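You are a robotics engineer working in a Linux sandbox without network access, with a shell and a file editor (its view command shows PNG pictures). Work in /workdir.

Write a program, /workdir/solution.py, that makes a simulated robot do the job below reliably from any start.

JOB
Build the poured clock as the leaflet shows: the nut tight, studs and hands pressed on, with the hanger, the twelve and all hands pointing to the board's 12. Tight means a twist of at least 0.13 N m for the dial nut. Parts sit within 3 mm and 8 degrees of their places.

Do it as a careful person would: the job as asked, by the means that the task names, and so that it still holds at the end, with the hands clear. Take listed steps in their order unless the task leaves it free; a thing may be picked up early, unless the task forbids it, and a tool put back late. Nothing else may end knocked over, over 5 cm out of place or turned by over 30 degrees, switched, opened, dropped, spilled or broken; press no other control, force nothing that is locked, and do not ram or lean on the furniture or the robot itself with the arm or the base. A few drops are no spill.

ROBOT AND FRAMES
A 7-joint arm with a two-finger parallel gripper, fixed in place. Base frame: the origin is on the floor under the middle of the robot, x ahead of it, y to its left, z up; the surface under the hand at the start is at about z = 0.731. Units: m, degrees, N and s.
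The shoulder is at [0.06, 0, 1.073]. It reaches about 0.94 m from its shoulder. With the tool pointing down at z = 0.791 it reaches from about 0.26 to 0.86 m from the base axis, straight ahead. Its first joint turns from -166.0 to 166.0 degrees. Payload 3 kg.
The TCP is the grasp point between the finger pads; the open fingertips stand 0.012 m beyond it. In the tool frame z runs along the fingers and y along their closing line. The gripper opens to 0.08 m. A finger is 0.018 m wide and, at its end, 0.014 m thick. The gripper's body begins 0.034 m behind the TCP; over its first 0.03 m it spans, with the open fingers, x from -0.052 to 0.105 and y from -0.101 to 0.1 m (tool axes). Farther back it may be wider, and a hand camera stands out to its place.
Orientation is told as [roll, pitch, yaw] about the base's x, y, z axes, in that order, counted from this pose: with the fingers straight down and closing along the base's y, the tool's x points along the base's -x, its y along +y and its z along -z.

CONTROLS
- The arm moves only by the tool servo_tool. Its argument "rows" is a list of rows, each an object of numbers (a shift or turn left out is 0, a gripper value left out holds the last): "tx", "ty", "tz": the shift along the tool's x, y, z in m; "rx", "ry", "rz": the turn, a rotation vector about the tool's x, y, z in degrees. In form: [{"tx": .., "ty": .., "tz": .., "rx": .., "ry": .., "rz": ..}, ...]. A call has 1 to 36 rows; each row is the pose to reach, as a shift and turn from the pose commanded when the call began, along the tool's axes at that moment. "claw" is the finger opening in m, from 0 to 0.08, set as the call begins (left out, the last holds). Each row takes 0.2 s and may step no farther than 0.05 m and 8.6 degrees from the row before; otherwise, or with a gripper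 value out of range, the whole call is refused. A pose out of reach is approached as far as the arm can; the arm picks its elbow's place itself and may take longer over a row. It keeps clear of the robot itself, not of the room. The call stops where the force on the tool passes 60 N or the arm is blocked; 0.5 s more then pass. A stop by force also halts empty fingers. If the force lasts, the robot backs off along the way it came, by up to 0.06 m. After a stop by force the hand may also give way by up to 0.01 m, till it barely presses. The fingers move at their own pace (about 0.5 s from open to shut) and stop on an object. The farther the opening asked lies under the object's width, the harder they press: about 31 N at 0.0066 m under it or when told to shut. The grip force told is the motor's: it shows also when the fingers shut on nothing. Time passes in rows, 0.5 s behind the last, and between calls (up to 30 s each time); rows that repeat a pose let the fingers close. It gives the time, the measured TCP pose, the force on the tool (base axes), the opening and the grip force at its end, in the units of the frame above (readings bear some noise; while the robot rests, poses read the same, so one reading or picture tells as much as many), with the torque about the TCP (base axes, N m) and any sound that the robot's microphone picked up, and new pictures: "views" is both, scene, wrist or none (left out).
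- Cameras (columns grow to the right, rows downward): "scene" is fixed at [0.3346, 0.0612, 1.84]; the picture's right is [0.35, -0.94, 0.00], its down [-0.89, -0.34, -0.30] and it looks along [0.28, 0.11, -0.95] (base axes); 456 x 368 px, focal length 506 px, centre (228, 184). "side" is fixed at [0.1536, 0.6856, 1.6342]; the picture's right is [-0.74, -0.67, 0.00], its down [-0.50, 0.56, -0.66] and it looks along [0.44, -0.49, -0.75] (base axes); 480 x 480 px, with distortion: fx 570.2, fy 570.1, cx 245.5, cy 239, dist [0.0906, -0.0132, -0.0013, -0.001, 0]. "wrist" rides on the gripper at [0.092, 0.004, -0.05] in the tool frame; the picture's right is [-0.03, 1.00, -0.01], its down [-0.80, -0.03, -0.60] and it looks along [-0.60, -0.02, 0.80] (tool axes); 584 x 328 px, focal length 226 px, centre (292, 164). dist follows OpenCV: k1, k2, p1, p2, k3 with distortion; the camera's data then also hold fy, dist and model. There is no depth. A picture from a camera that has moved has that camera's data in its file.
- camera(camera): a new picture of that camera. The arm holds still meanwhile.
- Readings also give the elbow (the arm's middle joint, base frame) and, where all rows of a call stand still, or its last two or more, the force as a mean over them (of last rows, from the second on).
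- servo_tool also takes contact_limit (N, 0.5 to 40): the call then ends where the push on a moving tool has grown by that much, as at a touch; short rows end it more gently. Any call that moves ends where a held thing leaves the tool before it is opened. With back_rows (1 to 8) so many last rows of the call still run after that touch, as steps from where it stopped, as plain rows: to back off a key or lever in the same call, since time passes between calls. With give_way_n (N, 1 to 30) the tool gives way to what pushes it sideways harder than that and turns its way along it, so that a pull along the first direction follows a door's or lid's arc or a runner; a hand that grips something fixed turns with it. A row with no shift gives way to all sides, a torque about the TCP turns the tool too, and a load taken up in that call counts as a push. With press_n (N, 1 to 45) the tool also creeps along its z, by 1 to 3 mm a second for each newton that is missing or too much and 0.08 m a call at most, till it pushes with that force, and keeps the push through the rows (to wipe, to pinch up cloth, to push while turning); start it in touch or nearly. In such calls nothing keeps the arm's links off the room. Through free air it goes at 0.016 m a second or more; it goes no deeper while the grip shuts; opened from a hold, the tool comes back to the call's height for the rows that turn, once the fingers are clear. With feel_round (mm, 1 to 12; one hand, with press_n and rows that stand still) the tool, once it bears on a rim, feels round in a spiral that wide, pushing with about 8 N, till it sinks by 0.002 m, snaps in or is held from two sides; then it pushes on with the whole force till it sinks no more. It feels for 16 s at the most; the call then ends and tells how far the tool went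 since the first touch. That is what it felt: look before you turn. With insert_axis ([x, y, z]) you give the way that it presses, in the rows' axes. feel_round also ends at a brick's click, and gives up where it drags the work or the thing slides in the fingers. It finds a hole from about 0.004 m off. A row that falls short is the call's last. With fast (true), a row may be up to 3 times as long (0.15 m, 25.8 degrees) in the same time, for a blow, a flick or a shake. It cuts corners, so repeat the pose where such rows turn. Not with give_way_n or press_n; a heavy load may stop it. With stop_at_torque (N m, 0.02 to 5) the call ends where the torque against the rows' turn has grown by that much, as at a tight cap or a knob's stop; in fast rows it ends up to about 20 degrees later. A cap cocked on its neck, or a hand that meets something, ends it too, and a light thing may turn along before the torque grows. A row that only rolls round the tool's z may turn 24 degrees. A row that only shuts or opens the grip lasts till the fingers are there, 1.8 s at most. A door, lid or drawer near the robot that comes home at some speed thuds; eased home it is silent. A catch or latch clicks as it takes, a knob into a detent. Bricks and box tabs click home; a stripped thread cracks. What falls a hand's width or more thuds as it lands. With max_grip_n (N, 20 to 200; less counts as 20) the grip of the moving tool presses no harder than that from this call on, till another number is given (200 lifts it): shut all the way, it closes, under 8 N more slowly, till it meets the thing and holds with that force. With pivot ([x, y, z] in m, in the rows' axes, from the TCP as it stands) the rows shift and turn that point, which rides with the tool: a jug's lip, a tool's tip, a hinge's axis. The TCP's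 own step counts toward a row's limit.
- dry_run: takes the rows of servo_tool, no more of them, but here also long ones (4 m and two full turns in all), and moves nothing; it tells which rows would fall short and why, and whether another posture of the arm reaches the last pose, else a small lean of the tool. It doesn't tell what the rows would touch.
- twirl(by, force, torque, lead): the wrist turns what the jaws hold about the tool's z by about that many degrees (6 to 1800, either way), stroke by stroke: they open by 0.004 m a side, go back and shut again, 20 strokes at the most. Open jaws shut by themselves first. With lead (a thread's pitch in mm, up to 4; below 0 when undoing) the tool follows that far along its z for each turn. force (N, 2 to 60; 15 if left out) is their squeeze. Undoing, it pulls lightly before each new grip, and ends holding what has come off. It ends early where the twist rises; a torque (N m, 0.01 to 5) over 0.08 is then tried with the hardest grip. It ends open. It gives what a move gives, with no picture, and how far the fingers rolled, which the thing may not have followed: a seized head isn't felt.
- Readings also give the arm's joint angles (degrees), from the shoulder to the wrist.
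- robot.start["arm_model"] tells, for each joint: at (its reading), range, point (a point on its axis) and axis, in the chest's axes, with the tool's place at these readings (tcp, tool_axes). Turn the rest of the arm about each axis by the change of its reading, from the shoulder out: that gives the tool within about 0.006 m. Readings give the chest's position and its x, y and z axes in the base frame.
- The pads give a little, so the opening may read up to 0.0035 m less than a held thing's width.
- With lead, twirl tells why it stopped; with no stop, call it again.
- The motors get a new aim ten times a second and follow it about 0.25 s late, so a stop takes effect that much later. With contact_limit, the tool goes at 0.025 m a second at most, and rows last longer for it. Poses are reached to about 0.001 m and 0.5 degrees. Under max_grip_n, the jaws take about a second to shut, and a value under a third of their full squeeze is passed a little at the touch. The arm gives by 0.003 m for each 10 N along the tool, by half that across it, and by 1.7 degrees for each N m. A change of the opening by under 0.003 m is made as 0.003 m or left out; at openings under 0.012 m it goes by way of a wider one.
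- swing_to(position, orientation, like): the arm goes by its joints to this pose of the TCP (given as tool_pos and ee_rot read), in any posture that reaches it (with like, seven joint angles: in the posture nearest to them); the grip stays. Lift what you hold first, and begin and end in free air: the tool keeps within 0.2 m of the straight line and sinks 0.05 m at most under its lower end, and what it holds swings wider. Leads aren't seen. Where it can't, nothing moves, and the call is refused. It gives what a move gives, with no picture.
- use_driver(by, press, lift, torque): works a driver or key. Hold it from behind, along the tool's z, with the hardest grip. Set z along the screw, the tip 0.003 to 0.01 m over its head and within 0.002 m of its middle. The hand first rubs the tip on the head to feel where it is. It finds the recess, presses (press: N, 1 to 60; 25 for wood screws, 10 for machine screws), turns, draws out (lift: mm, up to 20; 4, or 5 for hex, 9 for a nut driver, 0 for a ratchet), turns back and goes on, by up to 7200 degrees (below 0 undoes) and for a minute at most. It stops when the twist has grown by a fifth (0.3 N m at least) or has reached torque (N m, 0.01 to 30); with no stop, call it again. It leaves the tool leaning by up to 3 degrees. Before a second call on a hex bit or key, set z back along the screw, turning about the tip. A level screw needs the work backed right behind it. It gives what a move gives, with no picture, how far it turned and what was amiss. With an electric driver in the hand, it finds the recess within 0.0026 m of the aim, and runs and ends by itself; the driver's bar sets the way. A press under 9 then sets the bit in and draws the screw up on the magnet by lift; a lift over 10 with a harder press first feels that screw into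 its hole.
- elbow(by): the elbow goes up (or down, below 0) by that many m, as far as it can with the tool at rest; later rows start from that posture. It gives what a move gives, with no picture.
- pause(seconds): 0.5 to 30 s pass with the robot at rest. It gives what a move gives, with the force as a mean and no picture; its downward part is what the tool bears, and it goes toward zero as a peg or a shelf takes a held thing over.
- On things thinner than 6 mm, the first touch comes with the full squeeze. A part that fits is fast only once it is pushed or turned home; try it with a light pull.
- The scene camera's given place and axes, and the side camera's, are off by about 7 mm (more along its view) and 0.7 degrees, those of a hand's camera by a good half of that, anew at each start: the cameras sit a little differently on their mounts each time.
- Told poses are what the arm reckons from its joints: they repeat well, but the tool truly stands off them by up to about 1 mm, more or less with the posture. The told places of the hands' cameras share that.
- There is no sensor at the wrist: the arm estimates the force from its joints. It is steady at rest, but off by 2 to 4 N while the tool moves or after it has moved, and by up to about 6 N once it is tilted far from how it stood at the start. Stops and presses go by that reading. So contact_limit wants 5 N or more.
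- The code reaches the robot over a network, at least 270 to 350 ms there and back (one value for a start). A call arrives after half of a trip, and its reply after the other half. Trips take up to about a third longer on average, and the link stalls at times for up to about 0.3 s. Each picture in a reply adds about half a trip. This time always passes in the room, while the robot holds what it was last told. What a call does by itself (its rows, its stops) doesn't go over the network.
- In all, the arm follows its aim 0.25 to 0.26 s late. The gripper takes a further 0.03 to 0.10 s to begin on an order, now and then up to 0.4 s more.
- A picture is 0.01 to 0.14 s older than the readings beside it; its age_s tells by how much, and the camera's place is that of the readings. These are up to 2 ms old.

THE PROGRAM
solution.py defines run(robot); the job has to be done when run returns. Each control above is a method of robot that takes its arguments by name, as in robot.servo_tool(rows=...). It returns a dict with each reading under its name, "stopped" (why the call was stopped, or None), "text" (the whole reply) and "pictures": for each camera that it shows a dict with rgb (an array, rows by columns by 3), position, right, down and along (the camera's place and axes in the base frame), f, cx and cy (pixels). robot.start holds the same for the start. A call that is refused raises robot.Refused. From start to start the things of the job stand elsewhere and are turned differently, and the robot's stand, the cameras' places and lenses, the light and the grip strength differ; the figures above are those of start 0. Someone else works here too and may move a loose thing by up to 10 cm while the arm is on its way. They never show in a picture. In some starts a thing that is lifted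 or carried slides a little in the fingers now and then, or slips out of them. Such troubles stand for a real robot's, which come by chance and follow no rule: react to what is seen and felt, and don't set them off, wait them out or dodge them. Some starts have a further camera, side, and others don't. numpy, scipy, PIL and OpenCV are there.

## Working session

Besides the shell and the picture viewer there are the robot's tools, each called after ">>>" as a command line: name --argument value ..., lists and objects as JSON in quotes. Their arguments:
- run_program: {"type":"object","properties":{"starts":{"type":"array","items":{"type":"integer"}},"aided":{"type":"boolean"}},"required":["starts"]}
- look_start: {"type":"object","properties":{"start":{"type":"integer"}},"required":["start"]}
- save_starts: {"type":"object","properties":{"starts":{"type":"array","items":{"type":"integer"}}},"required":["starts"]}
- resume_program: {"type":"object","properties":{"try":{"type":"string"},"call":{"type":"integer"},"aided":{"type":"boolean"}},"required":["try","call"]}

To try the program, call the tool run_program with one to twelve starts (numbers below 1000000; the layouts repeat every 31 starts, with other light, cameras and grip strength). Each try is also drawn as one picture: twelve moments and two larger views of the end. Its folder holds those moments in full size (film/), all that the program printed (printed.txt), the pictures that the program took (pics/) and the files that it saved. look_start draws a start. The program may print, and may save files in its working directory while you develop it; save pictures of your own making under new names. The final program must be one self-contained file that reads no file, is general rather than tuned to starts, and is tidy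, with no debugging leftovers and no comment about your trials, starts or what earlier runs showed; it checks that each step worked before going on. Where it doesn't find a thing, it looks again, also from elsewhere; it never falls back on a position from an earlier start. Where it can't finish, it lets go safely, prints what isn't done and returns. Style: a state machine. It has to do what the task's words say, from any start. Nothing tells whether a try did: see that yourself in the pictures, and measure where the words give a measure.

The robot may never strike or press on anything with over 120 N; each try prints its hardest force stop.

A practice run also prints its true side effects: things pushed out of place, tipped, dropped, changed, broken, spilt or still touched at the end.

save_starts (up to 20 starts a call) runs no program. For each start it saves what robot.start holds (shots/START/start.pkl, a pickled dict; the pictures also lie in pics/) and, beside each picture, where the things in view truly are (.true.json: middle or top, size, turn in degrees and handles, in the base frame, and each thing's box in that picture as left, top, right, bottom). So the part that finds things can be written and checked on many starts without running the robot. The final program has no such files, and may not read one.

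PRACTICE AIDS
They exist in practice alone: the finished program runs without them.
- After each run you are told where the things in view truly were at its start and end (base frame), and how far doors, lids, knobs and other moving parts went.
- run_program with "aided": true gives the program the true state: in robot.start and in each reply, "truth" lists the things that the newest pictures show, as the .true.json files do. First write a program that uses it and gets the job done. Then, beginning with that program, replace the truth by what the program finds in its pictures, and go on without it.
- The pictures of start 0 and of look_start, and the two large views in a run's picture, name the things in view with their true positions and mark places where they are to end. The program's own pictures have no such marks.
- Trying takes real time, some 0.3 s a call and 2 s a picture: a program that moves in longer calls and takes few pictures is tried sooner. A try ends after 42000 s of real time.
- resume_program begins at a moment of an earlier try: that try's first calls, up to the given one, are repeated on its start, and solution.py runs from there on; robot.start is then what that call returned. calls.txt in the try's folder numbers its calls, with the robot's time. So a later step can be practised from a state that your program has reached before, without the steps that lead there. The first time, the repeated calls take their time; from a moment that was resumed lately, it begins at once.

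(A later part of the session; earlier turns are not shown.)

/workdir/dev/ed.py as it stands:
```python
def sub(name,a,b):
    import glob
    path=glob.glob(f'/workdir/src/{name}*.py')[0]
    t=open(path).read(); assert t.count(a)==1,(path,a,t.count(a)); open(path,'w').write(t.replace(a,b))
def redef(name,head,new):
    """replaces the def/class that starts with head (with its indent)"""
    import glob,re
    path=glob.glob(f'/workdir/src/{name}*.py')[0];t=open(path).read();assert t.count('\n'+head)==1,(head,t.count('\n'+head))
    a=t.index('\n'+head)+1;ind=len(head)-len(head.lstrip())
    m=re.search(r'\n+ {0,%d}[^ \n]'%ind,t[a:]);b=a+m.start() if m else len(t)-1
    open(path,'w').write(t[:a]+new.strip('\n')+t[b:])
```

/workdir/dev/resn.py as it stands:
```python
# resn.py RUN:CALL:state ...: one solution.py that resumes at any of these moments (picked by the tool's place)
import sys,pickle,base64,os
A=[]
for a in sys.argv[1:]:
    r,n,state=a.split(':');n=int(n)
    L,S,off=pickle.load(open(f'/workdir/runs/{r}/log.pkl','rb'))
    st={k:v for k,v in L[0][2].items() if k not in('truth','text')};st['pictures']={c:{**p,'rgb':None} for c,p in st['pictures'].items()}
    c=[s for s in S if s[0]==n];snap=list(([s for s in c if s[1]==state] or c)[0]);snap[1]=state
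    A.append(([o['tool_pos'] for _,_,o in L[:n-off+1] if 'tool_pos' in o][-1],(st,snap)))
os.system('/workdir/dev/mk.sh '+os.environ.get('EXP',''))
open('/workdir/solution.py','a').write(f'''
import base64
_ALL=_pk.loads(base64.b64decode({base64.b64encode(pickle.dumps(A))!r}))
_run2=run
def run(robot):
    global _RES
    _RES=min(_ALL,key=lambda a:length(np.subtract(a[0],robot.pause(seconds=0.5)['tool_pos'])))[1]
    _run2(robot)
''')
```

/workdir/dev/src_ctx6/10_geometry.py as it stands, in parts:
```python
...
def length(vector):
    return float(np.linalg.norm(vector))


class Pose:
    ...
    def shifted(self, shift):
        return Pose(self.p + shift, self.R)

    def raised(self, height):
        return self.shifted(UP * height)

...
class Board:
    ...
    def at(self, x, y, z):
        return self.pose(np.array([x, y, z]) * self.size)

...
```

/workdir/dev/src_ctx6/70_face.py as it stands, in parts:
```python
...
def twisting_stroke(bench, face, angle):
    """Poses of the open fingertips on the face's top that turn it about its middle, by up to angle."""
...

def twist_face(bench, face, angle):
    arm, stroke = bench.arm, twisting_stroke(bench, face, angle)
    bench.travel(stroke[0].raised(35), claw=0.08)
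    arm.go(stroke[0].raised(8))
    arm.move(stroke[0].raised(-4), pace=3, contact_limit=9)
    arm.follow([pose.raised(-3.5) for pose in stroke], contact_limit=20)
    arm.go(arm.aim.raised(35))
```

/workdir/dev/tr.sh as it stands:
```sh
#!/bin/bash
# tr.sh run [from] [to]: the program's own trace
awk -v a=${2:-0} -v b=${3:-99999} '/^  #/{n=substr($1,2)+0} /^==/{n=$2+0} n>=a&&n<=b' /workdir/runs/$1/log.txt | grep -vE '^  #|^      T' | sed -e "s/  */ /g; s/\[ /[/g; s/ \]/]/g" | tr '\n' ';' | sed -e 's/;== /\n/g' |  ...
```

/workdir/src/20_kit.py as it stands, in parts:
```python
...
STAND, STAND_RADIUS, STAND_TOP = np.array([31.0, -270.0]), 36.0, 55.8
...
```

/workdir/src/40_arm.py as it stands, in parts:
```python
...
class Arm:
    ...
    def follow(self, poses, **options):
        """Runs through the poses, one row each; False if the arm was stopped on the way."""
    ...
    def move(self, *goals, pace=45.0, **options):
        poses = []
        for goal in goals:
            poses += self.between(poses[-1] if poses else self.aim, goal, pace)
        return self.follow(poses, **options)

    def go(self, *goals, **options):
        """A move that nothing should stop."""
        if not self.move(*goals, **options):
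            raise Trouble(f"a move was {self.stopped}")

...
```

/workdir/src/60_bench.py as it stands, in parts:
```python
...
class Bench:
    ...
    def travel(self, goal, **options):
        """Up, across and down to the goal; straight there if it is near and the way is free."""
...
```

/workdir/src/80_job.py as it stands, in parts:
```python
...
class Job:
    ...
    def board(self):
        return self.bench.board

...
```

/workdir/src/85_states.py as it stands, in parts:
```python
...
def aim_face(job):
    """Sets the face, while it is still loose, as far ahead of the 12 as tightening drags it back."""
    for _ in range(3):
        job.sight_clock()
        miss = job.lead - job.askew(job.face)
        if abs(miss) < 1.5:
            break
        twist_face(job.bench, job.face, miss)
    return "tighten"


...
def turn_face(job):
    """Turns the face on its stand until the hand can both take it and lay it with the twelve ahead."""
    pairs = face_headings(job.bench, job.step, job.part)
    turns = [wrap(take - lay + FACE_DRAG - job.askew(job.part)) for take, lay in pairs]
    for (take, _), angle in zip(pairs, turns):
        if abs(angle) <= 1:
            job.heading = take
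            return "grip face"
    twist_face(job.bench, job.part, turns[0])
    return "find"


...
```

```bash
cd /workdir; cat src/40_arm.py src/45_room.py src/60_bench.py
```

```text
# ---------------------------------------------------------------- the arm

FINGERTIP, FINGER_THICKNESS = 12.0, 14.0
SHOULDER_OVER_TABLE = 342.0  # roughly; the calibration measures the true height
WRIST_GIVE = 0.0017  # degrees for each N mm
ROW_KEYS = ("tx", "ty", "tz", "rx", "ry", "rz")


class Arm:
    """Moves the tool and keeps the latest readings. aim is the pose last commanded."""

    def __init__(self, robot):
        self.robot = robot
        self.sounds = ""
        self.false_alarms = 0
        self.read(robot.start)
        self.aim = self.pose
        joints = np.array(robot.start["arm_model"]["point"]) * 1000
        self.shoulder = joints[0] + np.array(robot.start["chest position"]) * 1000
        self.span = length(joints[3] - joints[0]) + length(joints[5] - joints[3])
        self.bracket = self.pose.inverse() @ View(robot.start["pictures"]["wrist"]).told
        self.mount_error = Pose()
        self.grey = np.full(3, 128, np.float32)

    def read(self, reply):
        self.reply = reply
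        axes = Rotation.from_euler("xyz", reply["ee_rot"], degrees=True).as_matrix() @ FINGERS_DOWN
        self.pose = Pose(np.array(reply["tool_pos"]) * 1000, axes)
        self.force = np.array(reply["force"], float)
        self.opening = reply["opening"] * 1000
        short = [f"out of reach in {value}" for key, value in reply.items() if key.startswith("out of reach")]
        self.stopped = reply["stopped"] or "".join(short)
        self.sounds += str(reply.get("heard", ""))

    def look(self):
        """A view of the hand camera. At rest in free air, it also shows whether aim has drifted."""
        view = self.mounted(View(self.robot.camera(camera="wrist")["pictures"]["wrist"]), self.opening)
        if length(view.tool.p - self.aim.p) > 2:
            self.aim = self.aim.shifted(0.8 * (view.tool.p - self.aim.p))
        return view

    def mounted(self, view, opening):
        """Gives a hand camera's view its true camera place, and masks the fingers."""
        view.camera, view.tool = view.told @ self.mount_error, view.told @ self.bracket.inverse()
        view.opening, view.grey = opening, self.grey
        view.open[3:-3, 3:-3] = 1
        for side in (1, -1):
            for section in ([(-1, 11.5), (16, 11.5), (-1, -6.5), (16, -6.5)],
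                            [(7, -5), (19, -5), (0, -32), (32, -32)]):
                view.hide(view.tool([(x, side * (opening / 2 + y), z) for x in (-9.5, 9.5) for y, z in section]))
        return view

    def overreach(self, pose):
        """By how much the wrist would lie beyond the stretched arm; below 0 it is in reach."""
        hub = pose.inverse()(self.shoulder) - [0, 0, -207]
        return np.hypot(length(hub[:2]) - 88, hub[2]) - self.span

    def within_reach(self, pose):
        """The pose, drawn towards the robot if the arm is too short for it."""
        inward = (self.shoulder - pose.p) * [1, 1, 0]
        for share in np.arange(0, 0.5, 0.005):
            if self.overreach(pose.shifted(inward * share)) < -12:
                return pose.shifted(inward * share)
        return pose

    def posture(self, pose):
        """The lean of the fingers as a turn vector, and the heading that the wrist can take."""
        axis = np.cross(-UP, pose.R[:, 2])
        lean = axis * np.degrees(np.arctan2(length(axis), -pose.R[2, 2])) / max(length(axis), 1e-9)
        heading = bearing(-(turn(-lean) @ pose.R)[:, 0])
        middle = bearing(pose.p - self.shoulder) + 45
        return lean, middle + wrap(heading - middle)

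    def twist(self, pose):
        """How far the wrist is turned from the middle of its range."""
        return abs(self.posture(pose)[1] - bearing(pose.p - self.shoulder) - 45)

    def between(self, start, goal, pace):
        (lean0, heading0), (lean1, heading1) = self.posture(start), self.posture(goal)
        angle = np.hypot(length(lean1 - lean0), heading1 - heading0)
        count = int(max(length(goal.p - start.p) / pace, angle / 7.0)) + 1
        return [Pose(start.p + (goal.p - start.p) * t,
                     turn(lean0 + (lean1 - lean0) * t) @ tool_axes(heading0 + (heading1 - heading0) * t))
                for t in np.arange(1, count + 1) / count]

    def rows(self, poses):
        steps = [self.aim.inverse() @ pose for pose in poses]
        return [dict(zip(ROW_KEYS, map(float, [*step.p / 1000, *turn_vector(step.R)]))) for step in steps]

    def follow(self, poses, **options):
        """Runs through the poses, one row each; False if the arm was stopped on the way."""
        lifts = 3
        while poses:
            batch, poses = poses[:21], poses[21:]
            self.read(self.robot.servo_tool(rows=self.rows(batch), **options))
            self.aim = self.pose if self.stopped or "press_n" in options else batch[-1]
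            if not self.stopped:
                continue
            if self.false_alarms and "left the tool" in self.stopped:
                self.false_alarms -= 1
            elif lifts and "robot's body" in self.stopped:
                lifts -= 1
                self.robot.elbow(by=0.06)
            else:
                return False
            rest = batch[int(np.argmin([length(pose.p - self.pose.p) for pose in batch])):]
            poses = self.between(self.pose, rest[0], 20) + rest[1:] + poses
        return True

    def move(self, *goals, pace=45.0, **options):
        poses = []
        for goal in goals:
            poses += self.between(poses[-1] if poses else self.aim, goal, pace)
        return self.follow(poses, **options)

    def go(self, *goals, **options):
        """A move that nothing should stop."""
        if not self.move(*goals, **options):
            raise Trouble(f"a move was {self.stopped}")

    def settle(self, goal, tolerance=0.45):
        """Comes down on a goal in free air, in short steps that take out the arm's lag."""
        lag = np.zeros(3)
        for height in (4.0, 2.0, 0.0):
            self.go(goal.raised(height).shifted(-lag), pace=10)
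            miss = (self.pose.p - goal.p) * [1, 1, 0]
            if length(miss) > tolerance:
                lag += 0.6 * miss

    def sink(self, z, touch=8.0):
        """Straight down to the height z; False if something was touched before."""
        return self.move(self.aim.raised(z - self.aim.p[2]), pace=3, contact_limit=touch)

    def trim(self, z):
        """Takes out what the arm has missed the height z by."""
        for _ in range(2):
            if abs(z - self.pose.p[2]) > 0.7:
                self.follow([self.aim.raised(0.7 * (z - self.pose.p[2]))])

    def push_home(self, most, stride, through=None):
        """Pushes down a stride harder at a time, giving way sideways, until a snap is heard.
        The wrist is turned against its give, so that the push passes through the given point."""
        unloaded, start, axes = self.force, self.pose.p[2], self.aim.R
        lever = np.zeros(3) if through is None else through - self.pose.p
        for _ in range(int(most)):
            load = self.force - unloaded
            trace("p", self.pose.p[2] - start, load)
            if "snap" in self.sounds or load[2] > most or self.pose.p[2] < start - 6:
                break
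            deeper = self.aim.p + [*np.clip(load[:2] / 8, -0.6, 0.6), -stride]
            self.follow([Pose(deeper, turn(np.cross(UP, lever) * load[2] * WRIST_GIVE) @ axes)] * 2)
        self.move(Pose(self.pose.p, axes), pace=8)
        return "snap" in self.sounds

    def jaws(self, opening):
        self.false_alarms = 0
        self.follow([self.aim], claw=float(np.clip(opening, 0, 80)) / 1000)

    def open_wide(self):
        for opening in (30, 55, 80):
            self.jaws(max(opening, self.opening))

    def holds(self, width):
        return -3.5 < self.opening - width < 1.5

    def shut(self, width):
        """Closes hard on a thing, but eases up to it first: jaws that meet it at speed strike a blow."""
        self.jaws(width - 0.3)
        self.jaws(0)

    def pinch(self, width, force):
        """Closes on a soft or very low thing only until the motor feels the force.
        So light a grip is now and then reported as lost while it still holds."""
        for squeeze in np.arange(0.6, 2.3, 0.3):
            self.jaws(width + 4.5)
            self.jaws(width - squeeze)
            if self.stopped or self.reply["grip_force"] > force:
                self.false_alarms = 8
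                return
        raise Trouble("the jaws do not feel it")


# ---------------------------------------------------------------- room for the hand

def block(x0, x1, y0, y1, top):
    """An upright solid: middle, half sides, rounding, top and bottom, in the board's frame."""
    return (x0 + x1) / 2, (y0 + y1) / 2, (x1 - x0) / 2, (y1 - y0) / 2, 0, top, -np.inf


def pillar(centre, radius, top, bottom=-np.inf):
    return centre[0], centre[1], 0, 0, radius, top, bottom


FIXTURES = [block(-900, 900, -1200, 1200, TABLE_Z), block(-190, 150, -430, 430, 0),
            block(-35, 35, -35, 35, 59), block(-28, 28, -28, 28, MOVEMENT_TOP),
            *[pillar(post, 6, POST_TOP) for post in POSTS], pillar(STAND, STAND_RADIUS, STAND_TOP),
            block(-146, -124, -340, -160, 12), block(60, 98, 153, 167, HANGER.rest_z),
            *[pillar(kind.rests[0], 6.5, kind.rest_z) for kind in (RUBBER, BRASS, NUT)],
            *[block(x + side - 4, x + side + 4, y - 13, y + 13, 14) for x, y in HAND_RESTS for side in (-22, 22)]]
SHAFT = pillar((0, 0), 4, SHAFT_TIP)
LEAFLET_FOOT, LEAFLET_SLOPE, LEAFLET_HALF_WIDTH = 160.0, 60.0, 225.0


def gaps_to(solids, points):
    """The distance from each point to the nearest solid, below 0 inside."""
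    solids = np.array(solids, float)
    out = np.abs(points[:, None, :2] - solids[:, :2]) - solids[:, 2:4]
    side = np.linalg.norm(np.maximum(out, 0), axis=2) + np.minimum(out.max(2), 0) - solids[:, 4]
    above = np.maximum(points[:, 2:] - solids[:, 5], solids[:, 6] - points[:, 2:])
    return (np.hypot(np.maximum(side, 0), np.maximum(above, 0)) + np.minimum(np.maximum(side, above), 0)).min(1)


def gaps_to_leaflet(points):
    slope = np.radians(LEAFLET_SLOPE)
    ahead = (LEAFLET_FOOT - points[:, 0]) * np.sin(slope) + (points[:, 2] - TABLE_Z) * np.cos(slope)
    return np.maximum(ahead, np.abs(points[:, 1]) - LEAFLET_HALF_WIDTH)


def box_points(xs, ys, zs, spacing):
    grid = np.stack(np.meshgrid(*[np.linspace(low, high, int(abs(high - low) / spacing) + 2)
                                  for low, high in (xs, ys, zs)]), -1).reshape(-1, 3)
    return grid[np.isin(grid[:, 0], xs) | np.isin(grid[:, 1], ys) | np.isin(grid[:, 2], zs)]


HAND_BODY = np.vstack([box_points((-32, 32), (-102, 102), (-100, -34), 14),
                       box_points((44, 105), (-22, 22), (-80, -34), 15),
                       box_points((-52, -42), (-22, 22), (-80, -42), 15),
                       box_points((-45, 45), (-45, 45), (-260, -100), 30)])


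def finger_points(opening):
    finger = box_points((-9, 9), (0, 14), (-34, FINGERTIP), 6)
    finger[:, 1] = opening / 2 + finger[:, 1] * np.interp(finger[:, 2], (-34, -5), (2.2, 1))
    return np.vstack([finger, finger * [1, -1, 1]])


# ---------------------------------------------------------------- working at the board

TRAVEL_Z = 145.0
CLEAR_SPOT = (-167.0, -133.0)   # the hand has room there at nearly any heading
TOPPLING_SPOT = (-160.0, 80.0)  # and here it has room to lie level
ALL_YAWS = np.arange(-180, 180, 3.0)
ALL_HEADINGS = np.array(sorted(range(-165, 181, 15), key=abs))


def at_ground(point, heading, lean):
    """The tool with its fingertips just above the ground, on either side of the point."""
    axes = tool_axes(heading, lean)
    tool = Pose(point - axes @ [5 * np.sign(lean), 0, FINGERTIP], axes)
    return tool.raised(point[2] + 1 - tool(finger_points(0))[:, 2].min())


def clearing_ways(board, kind, part):
    """Yields poses for taking a fallen part, each with poses for letting it go so that it comes to lie better.
    A stud on its head is tipped over, a hand on its back is toppled over its point, and one on edge is rolled."""
    overturned, on_its_side = part.tilt > 135, 35 < part.tilt <= 135
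    middle = part(np.array([kind.grips[0][0], 0, kind.height / 2]) * board.size)
    foot = middle - UP * (kind.width if on_its_side else kind.height) / 2 * board.size
    if kind.point and overturned:
        take, axes = at_ground(foot, part.yaw, 20), tool_axes(board.pose.yaw + 90, -83)
        on_point = Pose(board.at(*TOPPLING_SPOT, 0) - axes @ take.inverse()(part([kind.point, 0, 0])), axes)
        yield take, [on_point.raised(height) for height in range(0, 20, 2)]
    leans = [(lean, lean) for lean in ((0, -16) if kind.thin else (0, -16, -32, -40, -48))]
    headings = np.r_[0, 180, 15, -15, 165, 195] + part.yaw if kind.pointed else ALL_HEADINGS + board.pose.yaw
    for (lean, last_lean), heading in product([(-48, 20), (20, -48)] if kind is STUD and overturned else leans, headings):
        take = at_ground(foot, heading, lean)
        puts = [at_ground(board.at(*CLEAR_SPOT, 0), heading + swing, last_lean) for swing in ALL_HEADINGS + 60]
        if kind.point and on_its_side:
            roll = Pose(R=turn([-37 * np.sign(take.R[:, 1] @ part.R[:, 2]), 0, 0]))
            puts = [put.raised(26) @ roll for put in puts]
        yield take, puts


class Bench:
    """The arm at the work board. solids holds, for each step, what its part takes up."""

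    def __init__(self, arm, board):
        self.arm, self.board = arm, board
        self.solids = {}
        for step in LEAFLET:
            self.note(step, board.place(*step.rests[0], step.kind.rest_z))

    def note(self, step, part):
        centres = self.board.local(part([(x * self.board.size, 0, 0) for x, _ in step.kind.discs]))
        self.solids[step] = [pillar(centre, radius, centre[2] + step.kind.height, centre[2] - 3)
                             for centre, (_, radius) in zip(centres, step.kind.discs)]

    def note_found(self, step, part, loose):
        """A part that lies where another loose one was thought to be has changed places with it."""
        for other in loose:
            if gaps_to(self.solids[other], self.board.local([part.p]))[0] < 0:
                self.note(other, self.board.place(*self.solids[step][0][:2], other.kind.rest_z))
        self.note(step, part)

    def obstacles(self, but):
        return [*FIXTURES, SHAFT, *(solid for step, some in self.solids.items() if step is not but for solid in some)]

    def room(self, tool, opening, but=None):
        """The room that the hand has to spare at this pose, below 0 if it would touch something."""
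        solids = self.obstacles(but)
        fingers = self.board.local(tool(finger_points(opening)))
        spare = min(gaps_to(solids, fingers).min() - 0.3, gaps_to_leaflet(fingers).min())
        if spare < 0:
            return spare
        body = self.board.local(tool(HAND_BODY))
        return min(spare, gaps_to(solids, body).min() - 3, gaps_to_leaflet(body).min() - 5)

    def allows(self, tool, opening, but=None):
        return self.arm.overreach(tool) < -8 and self.arm.twist(tool) < 160 and self.room(tool, opening, but) >= 0

    def clear_way(self, poses):
        return all(self.room(pose, self.arm.opening) > 3 for pose in poses)

    def in_the_open(self, tool):
        """The pose, drawn out from under the face if it cannot be lifted from where it is."""
        outward = turn_z(bearing(tool.p - self.board.pose.p))[:, 0]
        above = self.board.local(tool.p)[2] > MOVEMENT_TOP
        for pose in (tool.shifted(outward * distance) for distance in range(0, 100, 10)):
            if above or self.clear_way(pose.raised(height) for height in range(20, 100, 10)):
                return pose
        return tool

    def travel(self, goal, **options):
        """Up, across and down to the goal; straight there if it is near and the way is free."""
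        arm = self.arm
        direct = arm.between(arm.aim, goal, 12)
        if len(direct) < 10 and self.clear_way(direct):
            return arm.go(goal, **options)
        start, end = self.in_the_open(arm.aim), self.in_the_open(goal)
        for rise in (0, 30, 60):
            level = self.board.at(0, 0, TRAVEL_Z + rise)[2]
            tops = [arm.within_reach(pose.raised(max(level - pose.p[2], 0))) for pose in (start, end)]
            if self.clear_way(arm.between(*tops, 25)):
                break
        return arm.go(start, *tops, end, goal, **options)

    def look_at(self, point, heading, past, height):
        """A view with the fingers past the point and above it, as near to the heading as can be."""
        for rise in (0, 25, 50, 90, 150):
            for swing in ALL_HEADINGS:
                axes = tool_axes(self.board.pose.yaw + heading + swing)
                tool = self.arm.within_reach(Pose(point - axes[:, 0] * past + UP * (height + rise), axes))
                if self.allows(tool, 60):
                    self.travel(tool, claw=0.06)
                    return self.arm.look()
        raise Trouble("there is no place to look from")

    def examine(self, kind, spot):
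        """Takes a close look round the spot; gives the part's pose, or None if it isn't there."""
        size, top = self.board.size, spot(UP * kind.height)
        if kind is FACE:
            view, reach, step = self.look_at(top, -30, -110, 110), 50, 2
        else:
            view, reach, step = self.look_at(top, 0, 45, 45), (58, 35) if kind.pointed else 22, 1
        score, part = search([view], kind.shape, spot, size, reach, step, ALL_YAWS if kind.pointed else [0],
                             kind.colour, kind.patches)[0]
        part, quality = refine([view], kind.shape, part, size, [3, 3, 0.2, 0, 0, 5 * kind.pointed])
        trace("examine", score, quality, self.board.local(part.p), wrap(part.yaw - self.board.pose.yaw))
        return (part, view) if score > 0.72 and quality > 0.68 else None

    def likely_spots(self, step, near):
        """Looks over the board, onto the clock and under it, from near outwards; yields what is like the part."""
        board, kind = self.board, step.loose_kind
        near = board.at(*step.rests[0], 0) if near is None else near
        tipped = kind.tipped(kind.attitudes[0])
        looks = [((x, y, 0), 0, 10, 230 if kind is FACE else 150) for x in (-170, 30) for y in range(-450, 451, 180)]
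        looks += [(turn_z(heading) @ [-70, 0, 0], heading, -70, 62) for heading in (90, 0, -90)]
        looks += [((0, 0, min(step.seat_z, FACE_TOP)), 0, 15, 110)]
        for point, *where in sorted(looks, key=lambda look: length((board.at(*look[0]) - near)[:2])):
            view = self.look_at(board.at(*point), *where)
            matches = search([view], tipped.shape, board.place(*point), board.size, (130, 110), 1.5,
                             ALL_YAWS if step.kind.pointed else [0], kind.colour, tipped.patches)
            trace("likely", np.round(point), *["%.2f@%d,%d" % (s, *board.local(spot.p)[:2]) for s, spot in matches if s > .4 and self.in_sight(spot.p, view, step)])
            yield from (spot for score, spot in matches if score > 0.55 and self.in_sight(spot.p, view, step))

    def in_sight(self, point, view, step):
        """Whether the step's part, lying at the point, would show in the view rather than something else."""
        others = [solid for other, some in self.solids.items() if other is not step and other.kind is not FACE
                  for solid in some]
        ray = self.board.local(np.linspace(point + UP * (step.kind.height + 2), view.camera.p, 80))
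        return gaps_to(self.obstacles(step), ray).min() > 0 and gaps_to(others, self.board.local([point]))[0] > 1

    def examine_stray(self, step, spot):
        """Like examine, but from two sides, for a part that may lie at any height and in any attitude."""
        kind, size, here = step.loose_kind, self.board.size, self.board.local(spot.p)
        if kind is FACE:
            return self.examine(kind, spot)
        space, towards = min((length(centre - here[:2]) - radius, bearing(centre - here[:2]))
                             for centre, radius in ((np.zeros(2), FACE_RADIUS), (STAND, STAND_RADIUS)))
        past, apart = (space - 45, 40) if space < 60 and here[2] < STAND_TOP - 5 else (25, 65)
        views = [self.look_at(spot.p, towards + side * apart, past, 62) for side in (1, -1)]
        yaws = np.arange(0, 180, 15) if kind is BARE_STUD else np.r_[-18:19:3, 162:199:3] if kind.pointed else [0]
        sway = 4 * step.kind.pointed

        def match(attitude):
            tipped = kind.tipped(attitude)
            score, ground = best_match(search(views, tipped.shape, Pose(spot.p + UP * rise, turn_z(spot.yaw)), size,
                                              30, 1.2, yaws, kind.colour, tipped.patches)[0]
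                                       for rise in range(-20, 21, 2))
            ground, quality = refine(views, tipped.shape, ground, size, [3, 3, 2, sway, sway, 8 * kind.pointed])
            trace("stray", score, quality, self.board.local(ground.p), wrap(ground.yaw - self.board.pose.yaw), (ground @ attitude).tilt)
            plausible = score > 0.55 and any(self.in_sight(ground.p, view, step) for view in views)
            gap = gaps_to(self.obstacles(step), self.board.local([ground.p]))[0]
            afloat = max(abs(gap) - 1.2, 0) * (kind is BARE_STUD)
            return quality * plausible - 0.08 * afloat, ground.raised(np.clip(-gap, 0, 3)) @ attitude

        quality, part = best_match(map(match, kind.attitudes))
        return (part, views[0]) if quality > 0.65 else None

    def above(self, tool):
        """The tool raised over its part, and over all the rests."""
        return tool.raised(max(25, 47 - self.board.local(tool.p)[2]))

    def can_close(self, tool, step, opening):
        return self.allows(tool, opening, step) and self.allows(tool, step.kind.width * self.board.size - 2, step)

    def grasp(self, step, part, seat):
        """The tool's poses for taking the part and for putting it on its seat, as upright as can be, or None.
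        A stud that lies on its side is taken from above, and so put in from beside the face."""
        kind, size, ahead = step.kind, self.board.size, self.board.pose.yaw
        if part.tilt < 60:
            ways = [(*spot, lean, roll) for spot in kind.grips for lean in range(-32, 33, 4) for roll in range(-6, 7, 3)]
            ways.sort(key=lambda way: np.abs(np.subtract(way, (*kind.grips[0], 0, 0))) @ [0.7, 15, 1, 3])
            takes = [0, 180] if kind.pointed or part.tilt > 25 else ALL_HEADINGS + ahead - part.yaw
            takes, puts = sorted(takes, key=lambda heading: abs(wrap(part.yaw + heading - ahead))), ALL_HEADINGS
        else:
            ways, takes = [(-2, 1.5, -70, 0), (-3.5, 1.5, -80, 0)], [0] * (kind is STUD)
            puts = ALL_HEADINGS + bearing(self.board.local(seat.p))
        for (x, z, lean, roll), heading in product(ways, takes):
            axes = tool_axes(heading, lean) @ turn([roll, 0, 0])
            tip = np.array([x, 0, z]) * size + UP * 7 * abs(np.sin(np.radians(lean)))
            on_part = Pose(tip - axes[:, 2] * FINGERTIP, axes)
            take = part @ on_part
            if self.can_close(take, step, kind.width + 12) and self.allows(self.above(take), 60, step):
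                for goal in [seat] if kind.pointed else [Pose(seat.p, turn_z(ahead + put - heading)) for put in puts]:
                    if self.allows((goal @ on_part).raised(7), kind.width + 8, step):
                        trace("grasp", x, z, lean, roll, round(wrap(part.yaw + heading - ahead)), round(wrap(goal.yaw + heading - ahead)))
                        return take, goal @ on_part
        return None

    def clearing_move(self, step, part):
        """The tool's poses for taking the part any which way and for laying it out, or None."""
        opening = step.kind.width + 18
        for take, puts in clearing_ways(self.board, step.kind, part):
            if self.can_close(take, step, opening) and self.allows(take.raised(3), opening, step):
                for put in puts:
                    if self.allows(put.raised(1), opening, step):
                        trace("clearing", 180 - take.tilt, 180 - put.tilt, self.board.local(put.p))
                        return take, put
        return None

    def dragging_move(self, step, part):
        """The shut fingertips on top of the part, and the shortest shift that brings it where the hand has room."""
        kind, outward = step.kind, bearing(part.p - self.board.pose.p)
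        top = part.p + UP * kind.height * self.board.size

        def free(tools):
            return all(self.allows(tool.raised(0.5), 0, step) for tool in tools)

        leaning = [Pose(top, tool_axes(outward + swing, lean)) @ Pose([8, 0, -FINGERTIP])
                   for lean in (-20, -30, -38, -46) for swing in ALL_HEADINGS[:9]]
        leaning = [tool for tool in leaning if free([tool, tool.raised(5)])]
        upright = [Pose(top + UP * FINGERTIP, tool_axes(heading + (part.yaw if kind.pointed else outward)))
                   for heading in (0, 180)]
        for distance, swing in product(range(30, 200, 20), ALL_HEADINGS[:13]):
            shift = turn_z(outward + swing)[:, 0] * distance
            if any(all(self.can_close(tool.shifted(shift * share), step, kind.width + 18) for share in (0.8, 1))
                   for tool in upright):
                for tool in leaning:
                    if free(tool.shifted(shift * share) for share in np.linspace(0.1, 1, 10)):
                        trace("dragging", distance, swing, tool.tilt)
                        return tool, shift
        raise Trouble("it cannot be reached where it lies")

    def straddle(self, step, head):
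        """The open hand with one fingertip on a stud's head and the other just over the far side of the face."""
        inward = bearing(self.board.pose.p - head)
        slope = np.degrees(np.arcsin((head[2] - self.board.at(0, 0, FACE_TOP)[2] - 2.5) / (80 + FINGER_THICKNESS)))
        for swing in (25, -25, 35, -35):
            across = turn_z(inward + swing) @ turn([0, slope, 0])
            tools = [Pose(head + across @ [42, 0, FINGERTIP], across @ tool_axes(side)) for side in (90, -90)]
            for tool in sorted(tools, key=self.arm.twist):
                if self.allows(tool.raised(2), 80, step):
                    return tool
        raise Trouble("there is no room to press it")
```

```bash
cd /workdir/dev; cat lg.sh tt.sh ts.sh; bash lg.sh 055_start72 94 124 210
```

```text
#!/bin/bash
# lg.sh run from to
awk -v a=$2 -v b=${3:-99999} '/^  #/{n=substr($1,2)+0} n>=a&&n<=b' /workdir/runs/$1/log.txt | grep -v ' camera ' | sed -e "s/{'mean force[^}]*}//; s/'//g; s/ servo / /; s/rows: /r/; s/contact_limit: /cl/; s/  */ /g; s/\[ /[/g; s/clock //; s/ washer//; s/the force on the tool changed by as much as was asked.*/touch/" | cut -c1-${4:-170}
#!/bin/bash
# tt.sh run from to pattern: truth changes with the call numbers
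awk -v a=$2 -v b=$3 -v p="$4" '/^  #/{n=substr($1,2)+0} n>=a&&n<=b&&/^      T/&&$0~p{print "#" n,$0}' /workdir/runs/$1/log.txt | sed -e 's/  */ /g; s/T \(poured \)\?\(clock \)\?\(hour s\)\?//; s/\[ /[/g; s/ \]/]/g; s/ tilt 0//; s/ z \[.*//; s/ washer//' | tr '\n' ';'; echo
#!/bin/bash
# ts.sh run from to width: short trace
bash /workdir/dev/tr.sh $1 $2 $3 3000 | grep -v "next step\|recover$\|let go$" | python3 -c "
import sys,re
for l in sys.stdin:
    parts=l.rstrip().split('; ');out=[];best=None
    for p in parts+['']:
        if p.startswith('stray'):
            if best is None or float(p.split()[2])>float(best.split()[2]): best=p
            continue
        if best: out.append(best);best=None
        if p and not re.match(r'p |hold|sight|likely \[[^]]*\]$',p): out.append(p)
    if len(out)>1: print('; '.join(out)[:${4:-400}])
"
 #94 186s {r1} [24.8 -253.3 110.3] [0. 33.9 109.3] F [0.8, -0.8, 2.2] o 79.9 0.1 
== 94 face : find
 #95 191s {r21, claw: 0.06} [-61.4 -214.3 174.9] [-2.4 -2. -17.1] F [0.9, 0.5, 1.6] o 59.8 0.1 
 #96 193s {r4, claw: 0.06} [-70.1 -209.9 178.8] [-0.1 -0.1 -29.9] F [1.3, -0.5, 0.3] o 59.8 0.1 
 examine 1.05 0.94 [29. -275.1 55.6] 147.22
== 97 face : turn face
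 #98 200s {r21, claw: 0.08} [-17.1 -249.4 157.3] [-20.7 5.8 98.1] F [0.9, -0.8, 0.7] o 79.9 0.2 
 #99 203s {r13, claw: 0.08} [12.7 -273.5 114.1] [-0.2 33.9 -186.1] F [0.7, 0.0, 0.4] o 79.9 0.1 
 #100 204s {r1} [13.1 -273.3 85.5] [-0.2 34. -186.1] F [1.4, 0.3, 0.3] o 79.9 0.0 
 #101 206s {r5, cl9} [13.8 -273.5 77.3] [0. 34.2 -186.1] F [-0.9, 0.5, 7.7] o 79.9 0.1 
 T poured face [29. -275. 58.6] yaw 148 tilt 0 z [55.4 60.7]
 #102 210s {r18, cl20} [23.7 -260.5 77.1] [0. 34.4 109. ] F [-0.1, -2.5, 7.3] o 79.9 0.1 
 T poured face [28.6 -285.5 58.6] yaw 109 tilt 0 z [55.4 60.7]
 #103 212s {r1} [23.5 -260.5 110.3] [0. 34. 109.] F [-0.4, -0.3, 0.2] o 79.9 0.1 
== 103 face : find
 #104 218s {r21, claw: 0.06} [-63.8 -221.3 175.4] [-2.6 -1.7 -16.8] F [0.0, 1.0, 1.3] o 59.8 0.0 
 #105 219s {r4, claw: 0.06} [-72.8 -217.4 177.7] [-0.1 0. -30. ] F [1.5, 1.2, 0.5] o 59.8 0.1 
 examine 1.02 0.98 [29.1 -285.9 55.5] 109.3
== 106 face : turn face
 #107 227s {r21, claw: 0.08} [-18.4 -259.8 156.9] [-20.8 5.4 97.7] F [0.6, -0.6, 1.1] o 79.9 0.1 
 #108 231s {r13, claw: 0.08} [13.7 -284.2 113.7] [-0.2 33.9 -186.9] F [0.9, 0.0, 1.0] o 79.9 0.0 
 #109 232s {r1} [13.4 -283.4 86.1] [-0.2 33.9 -186.8] F [0.2, 1.0, 0.7] o 79.9 0.0 
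 #110 234s {r5, cl9} [13.5 -283.9 77.3] [0. 34. -186.8] F [0.1, 1.2, 8.0] o 79.9 0.0 
 T poured face [28.6 -285.5 58.6] yaw 110 tilt 0 z [55.4 60.7]
 #111 238s {r17, cl20} [23.2 -271.9 77.2] [0. 34.4 113.2] F [1.4, -1.0, 7.2] o 79.9 0.1 
 T poured face [30.6 -298.1 58.6] yaw 69 tilt 0 z [55.4 60.7]
 #112 239s {r1} [22.5 -271. 111.2] [-0.1 34.2 113.2] F [1.1, -0.6, 2.3] o 79.9 0.1 
== 112 face : find
 #113 245s {r21, claw: 0.06} [-58.6 -233.6 174.4] [-3.7 -2.6 -10.4] F [0.9, -0.2, 1.2] o 59.8 0.0 
 #114 247s {r5, claw: 0.06} [-71.9 -227. 178.6] [-0.3 -0.1 -29.9] F [0.4, -0.4, 2.3] o 59.8 0.0 
 examine 0.96 0.94 [30.3 -298.4 55.4] 68.65
== 115 face : turn face
 #116 254s {r21, claw: 0.08} [-11.7 -271.1 156.5] [-20.2 11.6 94.6] F [-0.4, -0.2, 0.4] o 79.9 0.0 
 #117 257s {r11, claw: 0.08} [15.5 -292.1 113.9] [0.1 33.9 -203.5] F [1.2, 0.6, 1.0] o 79.9 0.0 
 #118 258s {r1} [15.5 -292.3 85.3] [0.1 33.9 -203.6] F [-0.2, 0.4, 1.7] o 79.9 0.0 
 #119 260s {r5, cl9} [16.4 -291.9 77.1] [0. 34.1 -203.6] F [-1.1, -0.4, 9.1] o 79.9 0.0 
 #120 263s {r11, cl20} [23.8 -285.4 77.2] [0. 34.3 117.6] F [1.3, -2.8, 7.4] o 79.9 0.0 
 T poured face [29.9 -305.7 58.6] yaw 37 tilt 0 z [55.4 60.7]
 #121 264s {r1} [22.6 -284.1 109.7] [-0.1 34. 117.5] F [0.6, -0.3, 1.4] o 79.9 0.0 
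 T poured face [30.1 -307.2 56.5] yaw 43 tilt 35 z [-17.7 130.6]
== 121 face : find
 #122 269s {r21, claw: 0.06} [-58.3 -245.6 173.9] [-3.6 -2.7 -9.9] F [0.9, 0.2, -0.3] o 59.8 0.1 
 T poured face [33.3 -331.7 44.8] yaw 46 tilt 28 z [-16.6 106.2]
 #123 271s {r5, claw: 0.06} [-70.9 -240. 178.2] [0.2 0. -30.1] F [0.9, 1.7, 1.4] o 59.8 0.1 
 examine 0.26 0.25 [25. -296. 55.4] 105.99
```

```bash
cd /workdir; cat src/20_kit.py | head -120; cat dev/rec.py; cat dev/x6.py
```

```text
# ---------------------------------------------------------------- the kit's drawing

TABLE_Z, MOVEMENT_TOP, POST_TOP, SHAFT_TIP = -16.0, 66.4, 70.4, 104.0
POSTS = [np.array([x, y]) for x in (52.0, -52.0) for y in (52.0, -52.0)]
STAND, STAND_RADIUS, STAND_TOP = np.array([31.0, -270.0]), 36.0, 55.8
FACE_RADIUS, FACE_THICKNESS, STUD_CIRCLE, TWELVE_LABEL = 90.0, 6.0, 71.0, 46.0
FACE_TOP = POST_TOP + FACE_THICKNESS
THREAD_TOP, THREAD_PITCH, STUD_PIN = 83.6, 1.0, 5.0
ASKEW = 3.5  # a part that points further off is put right; the job allows 8
SHAFT_SECTIONS = [(4.0, MOVEMENT_TOP, THREAD_TOP), (2.8, THREAD_TOP, 91.7), (1.8, 91.7, 99), (1.1, 99, SHAFT_TIP)]


def nest_shape(eye):
    edges = [chain([(35, 35), (-35, 35), (-35, -35), (35, -35)], 58.8, 7),
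             chain([(25.1, 0), (14, 5.2), (14, -5.2), (25.1, 0)], MOVEMENT_TOP, 2.5)]
    for post in POSTS:
        edges += [arc([*post, POST_TOP], 5.9, 16), flanks(post, 5.9, 30, 70, eye, 5)]
    return np.vstack(edges)


def board_shape(eye):
    return np.vstack([rectangle(-190, 150, -430, 430, 0, 16), rectangle(-146, -124, -340, -160, 12, 7),
                      rectangle(-28, 28, -28, 28, MOVEMENT_TOP, 6),
                      *[arc([*post, POST_TOP], 6, 6) for post in POSTS]])


def shaft_shape(foot):
    """The shaft's sides above the height foot."""
    bare = [(radius, max(low, foot), high) for radius, low, high in SHAFT_SECTIONS if high > foot + 1]
    return lambda eye: np.vstack([flanks(np.zeros(2), radius, low, high, eye, int(high - low) + 1)
                                  for radius, low, high in bare])


def ring_shape(radius, bore, height):
    def shape(eye):
        near = bearing(eye)
        edges = [arc([0, 0, height], radius, 22, near + 180, 180), arc([0, 0, 0], radius, 22, near, 180),
                 arc([0, 0, height], bore, 10, near, 180)]
        if height > 4:
            edges += [flanks(np.zeros(2), radius, 0, height, eye, 3),
                      arc([0, 0, height], bore, 10, near + 180, 180)]
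        return np.vstack(edges)
    return shape


def stud_shape(eye):
    near = bearing(eye)
    return np.vstack([arc([0, 0, 10.8], 4.8, 8, near + 180, 110), arc([0, 0, 0], 6, 12, near, 180),
                      arc([0, 0, 9.6], 6, 2, near + 105, 30), arc([0, 0, 9.6], 6, 2, near - 105, 30),
                      flanks(np.zeros(2), 6, 0, 9.6, eye, 5)])


def bare_stud_shape(eye):
    """A stud with its pin, from any side."""
    near, axis = bearing(eye), np.zeros(2)
    pin = np.vstack([arc([0, 0, -5], 1.4, 3, near + 180 * (eye[2] < -5), 150), flanks(axis, 1.4, -5, -1, eye, 3)])
    if eye[2] > 0:
        through = pin[:, :2] + (eye[:2] - pin[:, :2]) * -pin[:, 2:3] / (eye[2] - pin[:, 2:3])
        pin[np.linalg.norm(through, axis=1) < 5.7, :3] = np.nan
    return np.vstack([arc([0, 0, 10.2], 5, 10, near + 180 * (eye[2] > 10), 150), flanks(axis, 5.7, 0, 9.6, eye, 5),
                      arc([0, 0, 0], 5.7, 10, near + 180 * (eye[2] < 0), 170), pin])


def hanger_shape(eye):
    edges = [rectangle(-12, 31, -12, 12, 1.5, 2.5), arc([0, 0, 1.5], 4.5, 16)]
    tab = chain([(31, 12), (50, 12), (50, -12), (31, -12)], -14, 3)
    through = tab[:, :3] + (eye - tab[:, :3]) * (15.5 / max(eye[2] + 14, 16))
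    hidden = (through[:, 0] < 32) & (np.abs(through[:, 1]) < 13)
    tab[hidden, :3] = np.nan
    return np.vstack(edges + [tab])


def hand_shape(hub, hub_top, half_width, tip, bore):
    """A hand from above or from below. Without a bore it has a cap, with a blind hole under it."""
    def shape(eye):
        above = eye[2] > 0
        blade = 2.7 if above else 0.4
        tail = blade * np.clip(0.5 + (eye[0] + 18) / 20, 0, 1)
        edges = [arc([0, 0, hub_top], hub, 26, bearing(eye) + 180 * above, 220 if above else 170),
                 chain([(hub + 4, half_width), (tip - 10, half_width), (tip, 0),
                        (tip - 10, -half_width), (hub + 4, -half_width)], blade, 2.5),
                 line([-18, half_width, tail], [-18, -half_width, tail], 5)]
        edges += [line([-hub - 2, y, blade], [-18, y, blade], 4) for y in (half_width, -half_width)]
        if bore or not above:
            edges.append(arc([0, 0, hub_top * above], bore or 2, 14))
        return np.vstack(edges)
    return shape


def face_shape(eye):
    near, top = bearing(eye), FACE_THICKNESS
    outside = length(eye[:2]) > FACE_RADIUS
    label = arc([0, 0, 0], 1, 30) * [15.1, 18.2, 0, 15.1 / 17, 18.2 / 17, 0] + [TWELVE_LABEL, 0, top, 0, 0, 0]
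    span = 2 * np.degrees(np.arccos(FACE_RADIUS / length(eye[:2]))) if outside else 0.0
    rim = arc([0, 0, top], FACE_RADIUS - 0.2, 60, near)
    rim[np.abs(np.linspace(-177, 177, 60)) < span / 2, 2] = 0
    rings = [arc(turn_z(hour * 30) @ [STUD_CIRCLE, 0, top], 6.1, 12) for hour in (0, 3, 6, 9)]
    return np.vstack([rim, label, *rings])


def finger_shape(opening):
    """The edges of both pads that face the hand camera, in the tool's frame."""
    edges = []
    for side in (1, -1):
        inner, seam, outer = (side * (opening / 2 + y) for y in (1.5, 9.4, 14.35))
        edges += [line([8.7, inner, 10], [8.7, seam, 10], 8), line([8.7, seam, 10], [8.7, seam, -5.5], 12),
                  line([8.7, outer, 10], [8.7, outer, -5.5], 8), line([-8.4, inner, -5.5], [-8.4, seam, -5.5], 8)]
    return np.vstack(edges)


@dataclass(eq=False)
class Kind:
    """A kind of part. Its frame has the origin under its hole, x the way it points."""
    shape: object
    colour: str
    patches: list       # points of its top that show its colour
    discs: list         # (x, radius) of discs that cover it
    rests: list         # (x, y) of the board's rests for it
    rest_z: float

# ---- dev recorder
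import pickle as _pk, traceback as _tb
_LOG=[]; _TXT=open('log.txt','w'); _SNAP=[]; _OFF=[0]
def log(*a): print(*[round(float(x),2) if isinstance(x,(float,np.floating)) else x for x in a],file=_TXT,flush=True)
np.set_printoptions(suppress=True,precision=1,linewidth=200)
_B=[];_LAST={}
def _truth(T):
    b=_B[-1];n=0
    for t in T:
        key=t['name']
        if 'centre' not in t: continue
        if key=='hour stud':
            c=np.array(t['centre']);key=None
            if any(k[0]=='S' and length(np.array(v[0])-c)<.0012 for k,v in _LAST.items()): continue
            key='S%d'%len(_LAST)
        v=(t['centre'],t['yaw'],t['tilt'])
        if _LAST.get(key)!=v:
            _LAST[key]=v; log('      T',t['name'],b.local(np.array(t['centre'])*1000).round(1),'yaw %.0f'%wrap(t['yaw']+90-b.pose.yaw),'tilt',t['tilt'],'z',((np.array(t['foot_top_z'])*1000-b.pose.p[2])/b.size).round(1))
def _loc(o):
    if not _B: return o['tool_pos'],o['ee_rot']
    b=_B[-1];return b.local(np.array(o['tool_pos'])*1000).round(1),np.round(np.array(o['ee_rot'])-[0,0,b.pose.yaw],1)
def _slim(o):
    o=dict(o);o['pictures']={c:{**p,'rgb':cv2.imencode('.png',np.asarray(p['rgb']))[1]} for c,p in (o.get('pictures') or {}).items()};return o
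class _Rec:
    def __init__(s,r): s._r=r; s.start=r.start; s.Refused=r.Refused; _LOG.append(('start',{},_slim(r.start)))
    def __getattr__(s,n):
        def f(**k):
            try: o=getattr(s._r,n)(**k)
            except s._r.Refused as e:
                log('REFUSED',n,e); raise
            _LOG.append((n,k,_slim(o)));i=len(_LOG)-1+_OFF[0]
            skip=('stopped','text','clock','tool_pos','ee_rot','force','moment','opening','grip_force','joint angles','elbow',"joints allow a turn about the tool's z of",'chest position','chest axes','truth','pictures','taken','mean force','stops so far')
            ex={a:b for a,b in o.items() if a not in skip and not a.startswith('stopped')}
            kk={a:(len(b) if a=='rows' else (round(b,4) if isinstance(b,float) else b)) for a,b in k.items() if a!='insert_axis'}
            if 'tool_pos' in o: log(f'  #{i} {o["clock"]:.0f}s',n[:5],kk,*_loc(o),'F',o['force'],'o',round(o['opening']*1000,1),o['grip_force'],o['stopped'] or '',ex or '')
            else: log(f'  #{i}',n,kk,o['text'] if n!='camera' else '')
            if 'truth' in o and _B: _truth(o['truth'])
            return o
        return f
def _enc(x):
    if isinstance(x,Pose): return ('@P',x.p,x.R)
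    if isinstance(x,Board): return ('@B',_enc(x.pose),x.size)
    if isinstance(x,Step): return ('@S',LEAFLET.index(x))
    if isinstance(x,View): return None
    if isinstance(x,Counter): return ('@C',dict(x))
    if isinstance(x,dict): return ('@D',[(_enc(k),_enc(v)) for k,v in x.items() if k not in('robot','arm','bench','reply')])
    if isinstance(x,(list,tuple)): return [_enc(v) for v in x]
    return x
def _dec(x):
    if isinstance(x,list): return [_dec(v) for v in x]
    if not isinstance(x,tuple): return x
    return {'@P':lambda:Pose(x[1],x[2]),'@B':lambda:Board(_dec(x[1]),x[2]),'@S':lambda:LEAFLET[x[1]],'@C':lambda:Counter(x[1]),'@D':lambda:{_dec(k):_dec(v) for k,v in x[1]}}[x[0]]()
def trace(*a):
    if not isinstance(a[0],Job): return log(' ',*a)
    job=a[0]
    if job.bench and not _B: _B.append(Board(job.board.pose,job.board.size))
    if len(a)>1:
        i=len(_LOG)-1+_OFF[0];log('==',i,job.step.name if job.to_do else '-',':',a[1])
        if job.bench: _SNAP.append((i,a[1],_enc(vars(job)),_enc(vars(job.arm)),_enc(vars(job.bench))))
def _restore(job,snap):
    job.bench=Bench.__new__(Bench);job.bench.arm=job.arm
    for o,d in zip((job,job.arm,job.bench),snap[2:]): vars(o).update(_dec(d))
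    job.bench.solids={k:[list(s)+[s[5]-k.kind.height-3]*(len(s)==6) for s in v] for k,v in job.bench.solids.items()}
def _resume(job,state):
    if not _RES: return job,state
    _restore(job,_RES[1]);_OFF[0]=_RES[1][0];return job,_RES[1][1]
trace.resume=_resume
_RES=None
_run=run
def run(robot):
    r=_Rec(robot)
    if _RES: r.start={**_RES[0],'pictures':{c:{**p,'rgb':np.zeros((8,8,3),np.uint8)} for c,p in _RES[0]['pictures'].items()}};_LOG[0]=('start',{},_slim(r.start))
    try: _run(r)
    except Exception: log('TROUBLE CRASH',_tb.format_exc()); print(_tb.format_exc()[-600:])
    finally: _pk.dump((_LOG,_SNAP,_OFF[0]),open('log.pkl','wb')); _TXT.close()

STATES['next step']=lambda job:None
```

```bash
cd /workdir/dev; cat > /tmp/e.py <<'E'
from ed import *
redef('70','def twist_face(','''
def twist_face(bench, face, angle, depth, shift=(0, 0, 0)):
    """Presses the open fingertips on the face, to the depth, and turns it; it is slid by the shift meanwhile."""
    arm, stroke = bench.arm, twisting_stroke(bench, face, angle)
    shifts = np.linspace(0, np.multiply(shift, min(1, (len(stroke) - 1) / max(length(shift), 1))), len(stroke))
    bench.travel(stroke[0].raised(35), claw=0.08)
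    arm.go(stroke[0].raised(8))
    arm.move(stroke[0].raised(-4), pace=3, contact_limit=9)
    arm.follow([pose.shifted(way).raised(-depth) for pose, way in zip(stroke, shifts)], contact_limit=25)
    arm.go(arm.aim.raised(35))
''')
sub('85',"twist_face(job.bench, job.face, miss)","twist_face(job.bench, job.face, miss, 3.5)")
sub('85',"    twist_face(job.bench, job.part, turns[0])\n","    twist_face(job.bench, job.part, turns[0], 6.5, (job.board.at(*STAND, 0) - job.part.p) * [1, 1, 0])\n")
sub('85','''"""Turns the face on its stand until the hand can both take it and lay it with the twelve ahead."""''','''"""Turns the face, keeping it in the middle of its stand, until it can be taken and laid with the twelve ahead."""''')
E
PYTHONPATH=. python3 /tmp/e.py; grep -n "face : find" ../runs/055_start72/log.txt ../runs/050_start60/log.txt ../runs/047_start46/log.txt| head -20; grep -n "def length" -A3 ../src/10_geometry.py
```

```text
../runs/055_start72/log.txt:168:== 85 face : find
../runs/055_start72/log.txt:181:== 94 face : find
../runs/055_start72/log.txt:195:== 103 face : find
../runs/055_start72/log.txt:209:== 112 face : find
../runs/055_start72/log.txt:223:== 121 face : find
../runs/055_start72/log.txt:290:== 165 face : find
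../runs/055_start72/log.txt:355:== 208 face : find
../runs/050_start60/log.txt:130:== 61 face : find
../runs/050_start60/log.txt:143:== 70 face : find
../runs/050_start60/log.txt:156:== 79 face : find
../runs/050_start60/log.txt:169:== 88 face : find
../runs/050_start60/log.txt:183:== 97 face : find
../runs/047_start46/log.txt:129:== 62 face : find
../runs/047_start46/log.txt:143:== 71 face : find
../runs/047_start46/log.txt:157:== 80 face : find
../runs/047_start46/log.txt:171:== 89 face : find
48:def length(vector):
49-    return float(np.linalg.norm(vector))
50-
51-
```

```bash
cd /workdir/dev; tail -12 ../src/70_face.py; grep -n "twist_face" ../src/85_states.py; EXP=x6.py python3 resn.py 055_start72:85:find 050_start60:61:find 047_start46:62:find
```

```text
    return best


def twist_face(bench, face, angle, depth, shift=(0, 0, 0)):
    """Presses the open fingertips on the face, to the depth, and turns it; it is slid by the shift meanwhile."""
    arm, stroke = bench.arm, twisting_stroke(bench, face, angle)
    shifts = np.linspace(0, np.multiply(shift, min(1, (len(stroke) - 1) / max(length(shift), 1))), len(stroke))
    bench.travel(stroke[0].raised(35), claw=0.08)
    arm.go(stroke[0].raised(8))
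    arm.move(stroke[0].raised(-4), pace=3, contact_limit=9)
    arm.follow([pose.shifted(way).raised(-depth) for pose, way in zip(stroke, shifts)], contact_limit=25)
    arm.go(arm.aim.raised(35))
175:        twist_face(job.bench, job.face, miss, 3.5)
285:    twist_face(job.bench, job.part, turns[0], 6.5, (job.board.at(*STAND, 0) - job.part.p) * [1, 1, 0])
```

>>> resume_program --try "055_start72" --call 85 --aided true

```text
start 72: the program ran to its end; ended at 344 s after 74 calls; force stops 0; side effects: none; picture: runs/056_start72/film.png
truly, at the start (base frame, m): clock hanger middle [0.692, 0.551, 0.757], turned -51.0 degrees; rubber washer middle [0.612, 0.486, 0.755], turned -51.0 degrees; poured clock face middle [0.905, 0.202, 0.794], turned 135.0 degrees; brass washer middle [0.578, 0.53, 0.755], turned -54.0 degrees; dial nut middle [0.557, 0.441, 0.753], turned 119.0 degrees; hour stud middle [0.73, 0.168, 0.753], turned 52.0 degrees; hour stud middle [0.758, 0.134, 0.753], turned -145.0 degrees; hour stud middle [0.786, 0.099, 0.753], turned -128.0 degrees; hour stud middle [0.814, 0.065, 0.753], turned 66.0 degrees; hour hand middle [0.48, 0.522, 0.755], turned -22.0 degrees; minute hand middle [0.583, 0.608, 0.755], turned -51.0 degrees; second hand middle [0.492, 0.619, 0.756], turned -51.0 degrees
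truly, at the end (base frame, m): poured clock face middle [0.722, 0.38, 0.808], turned -47.0 degrees; brass washer middle [0.578, 0.53, 0.755], turned -54.0 degrees; dial nut middle [0.557, 0.441, 0.753], turned 119.0 degrees; hour stud middle [0.73, 0.168, 0.753], turned 52.0 degrees; hour stud middle [0.758, 0.134, 0.753], turned -145.0 degrees; hour stud middle [0.786, 0.099, 0.753], turned -128.0 degrees; hour stud middle [0.814, 0.065, 0.753], turned 66.0 degrees; hour hand middle [0.48, 0.522, 0.755], turned -22.0 degrees; minute hand middle [0.583, 0.608, 0.755], turned -51.0 degrees; second hand middle [0.492, 0.619, 0.756], turned -51.0 degrees; clock movement middle [0.722, 0.38, 0.811], turned -51.0 degrees; clock work board middle [0.708, 0.369, 0.764], turned -51.0 degrees; clock leaflet middle [0.909, 0.532, 0.856], turned -51.0 degrees
```

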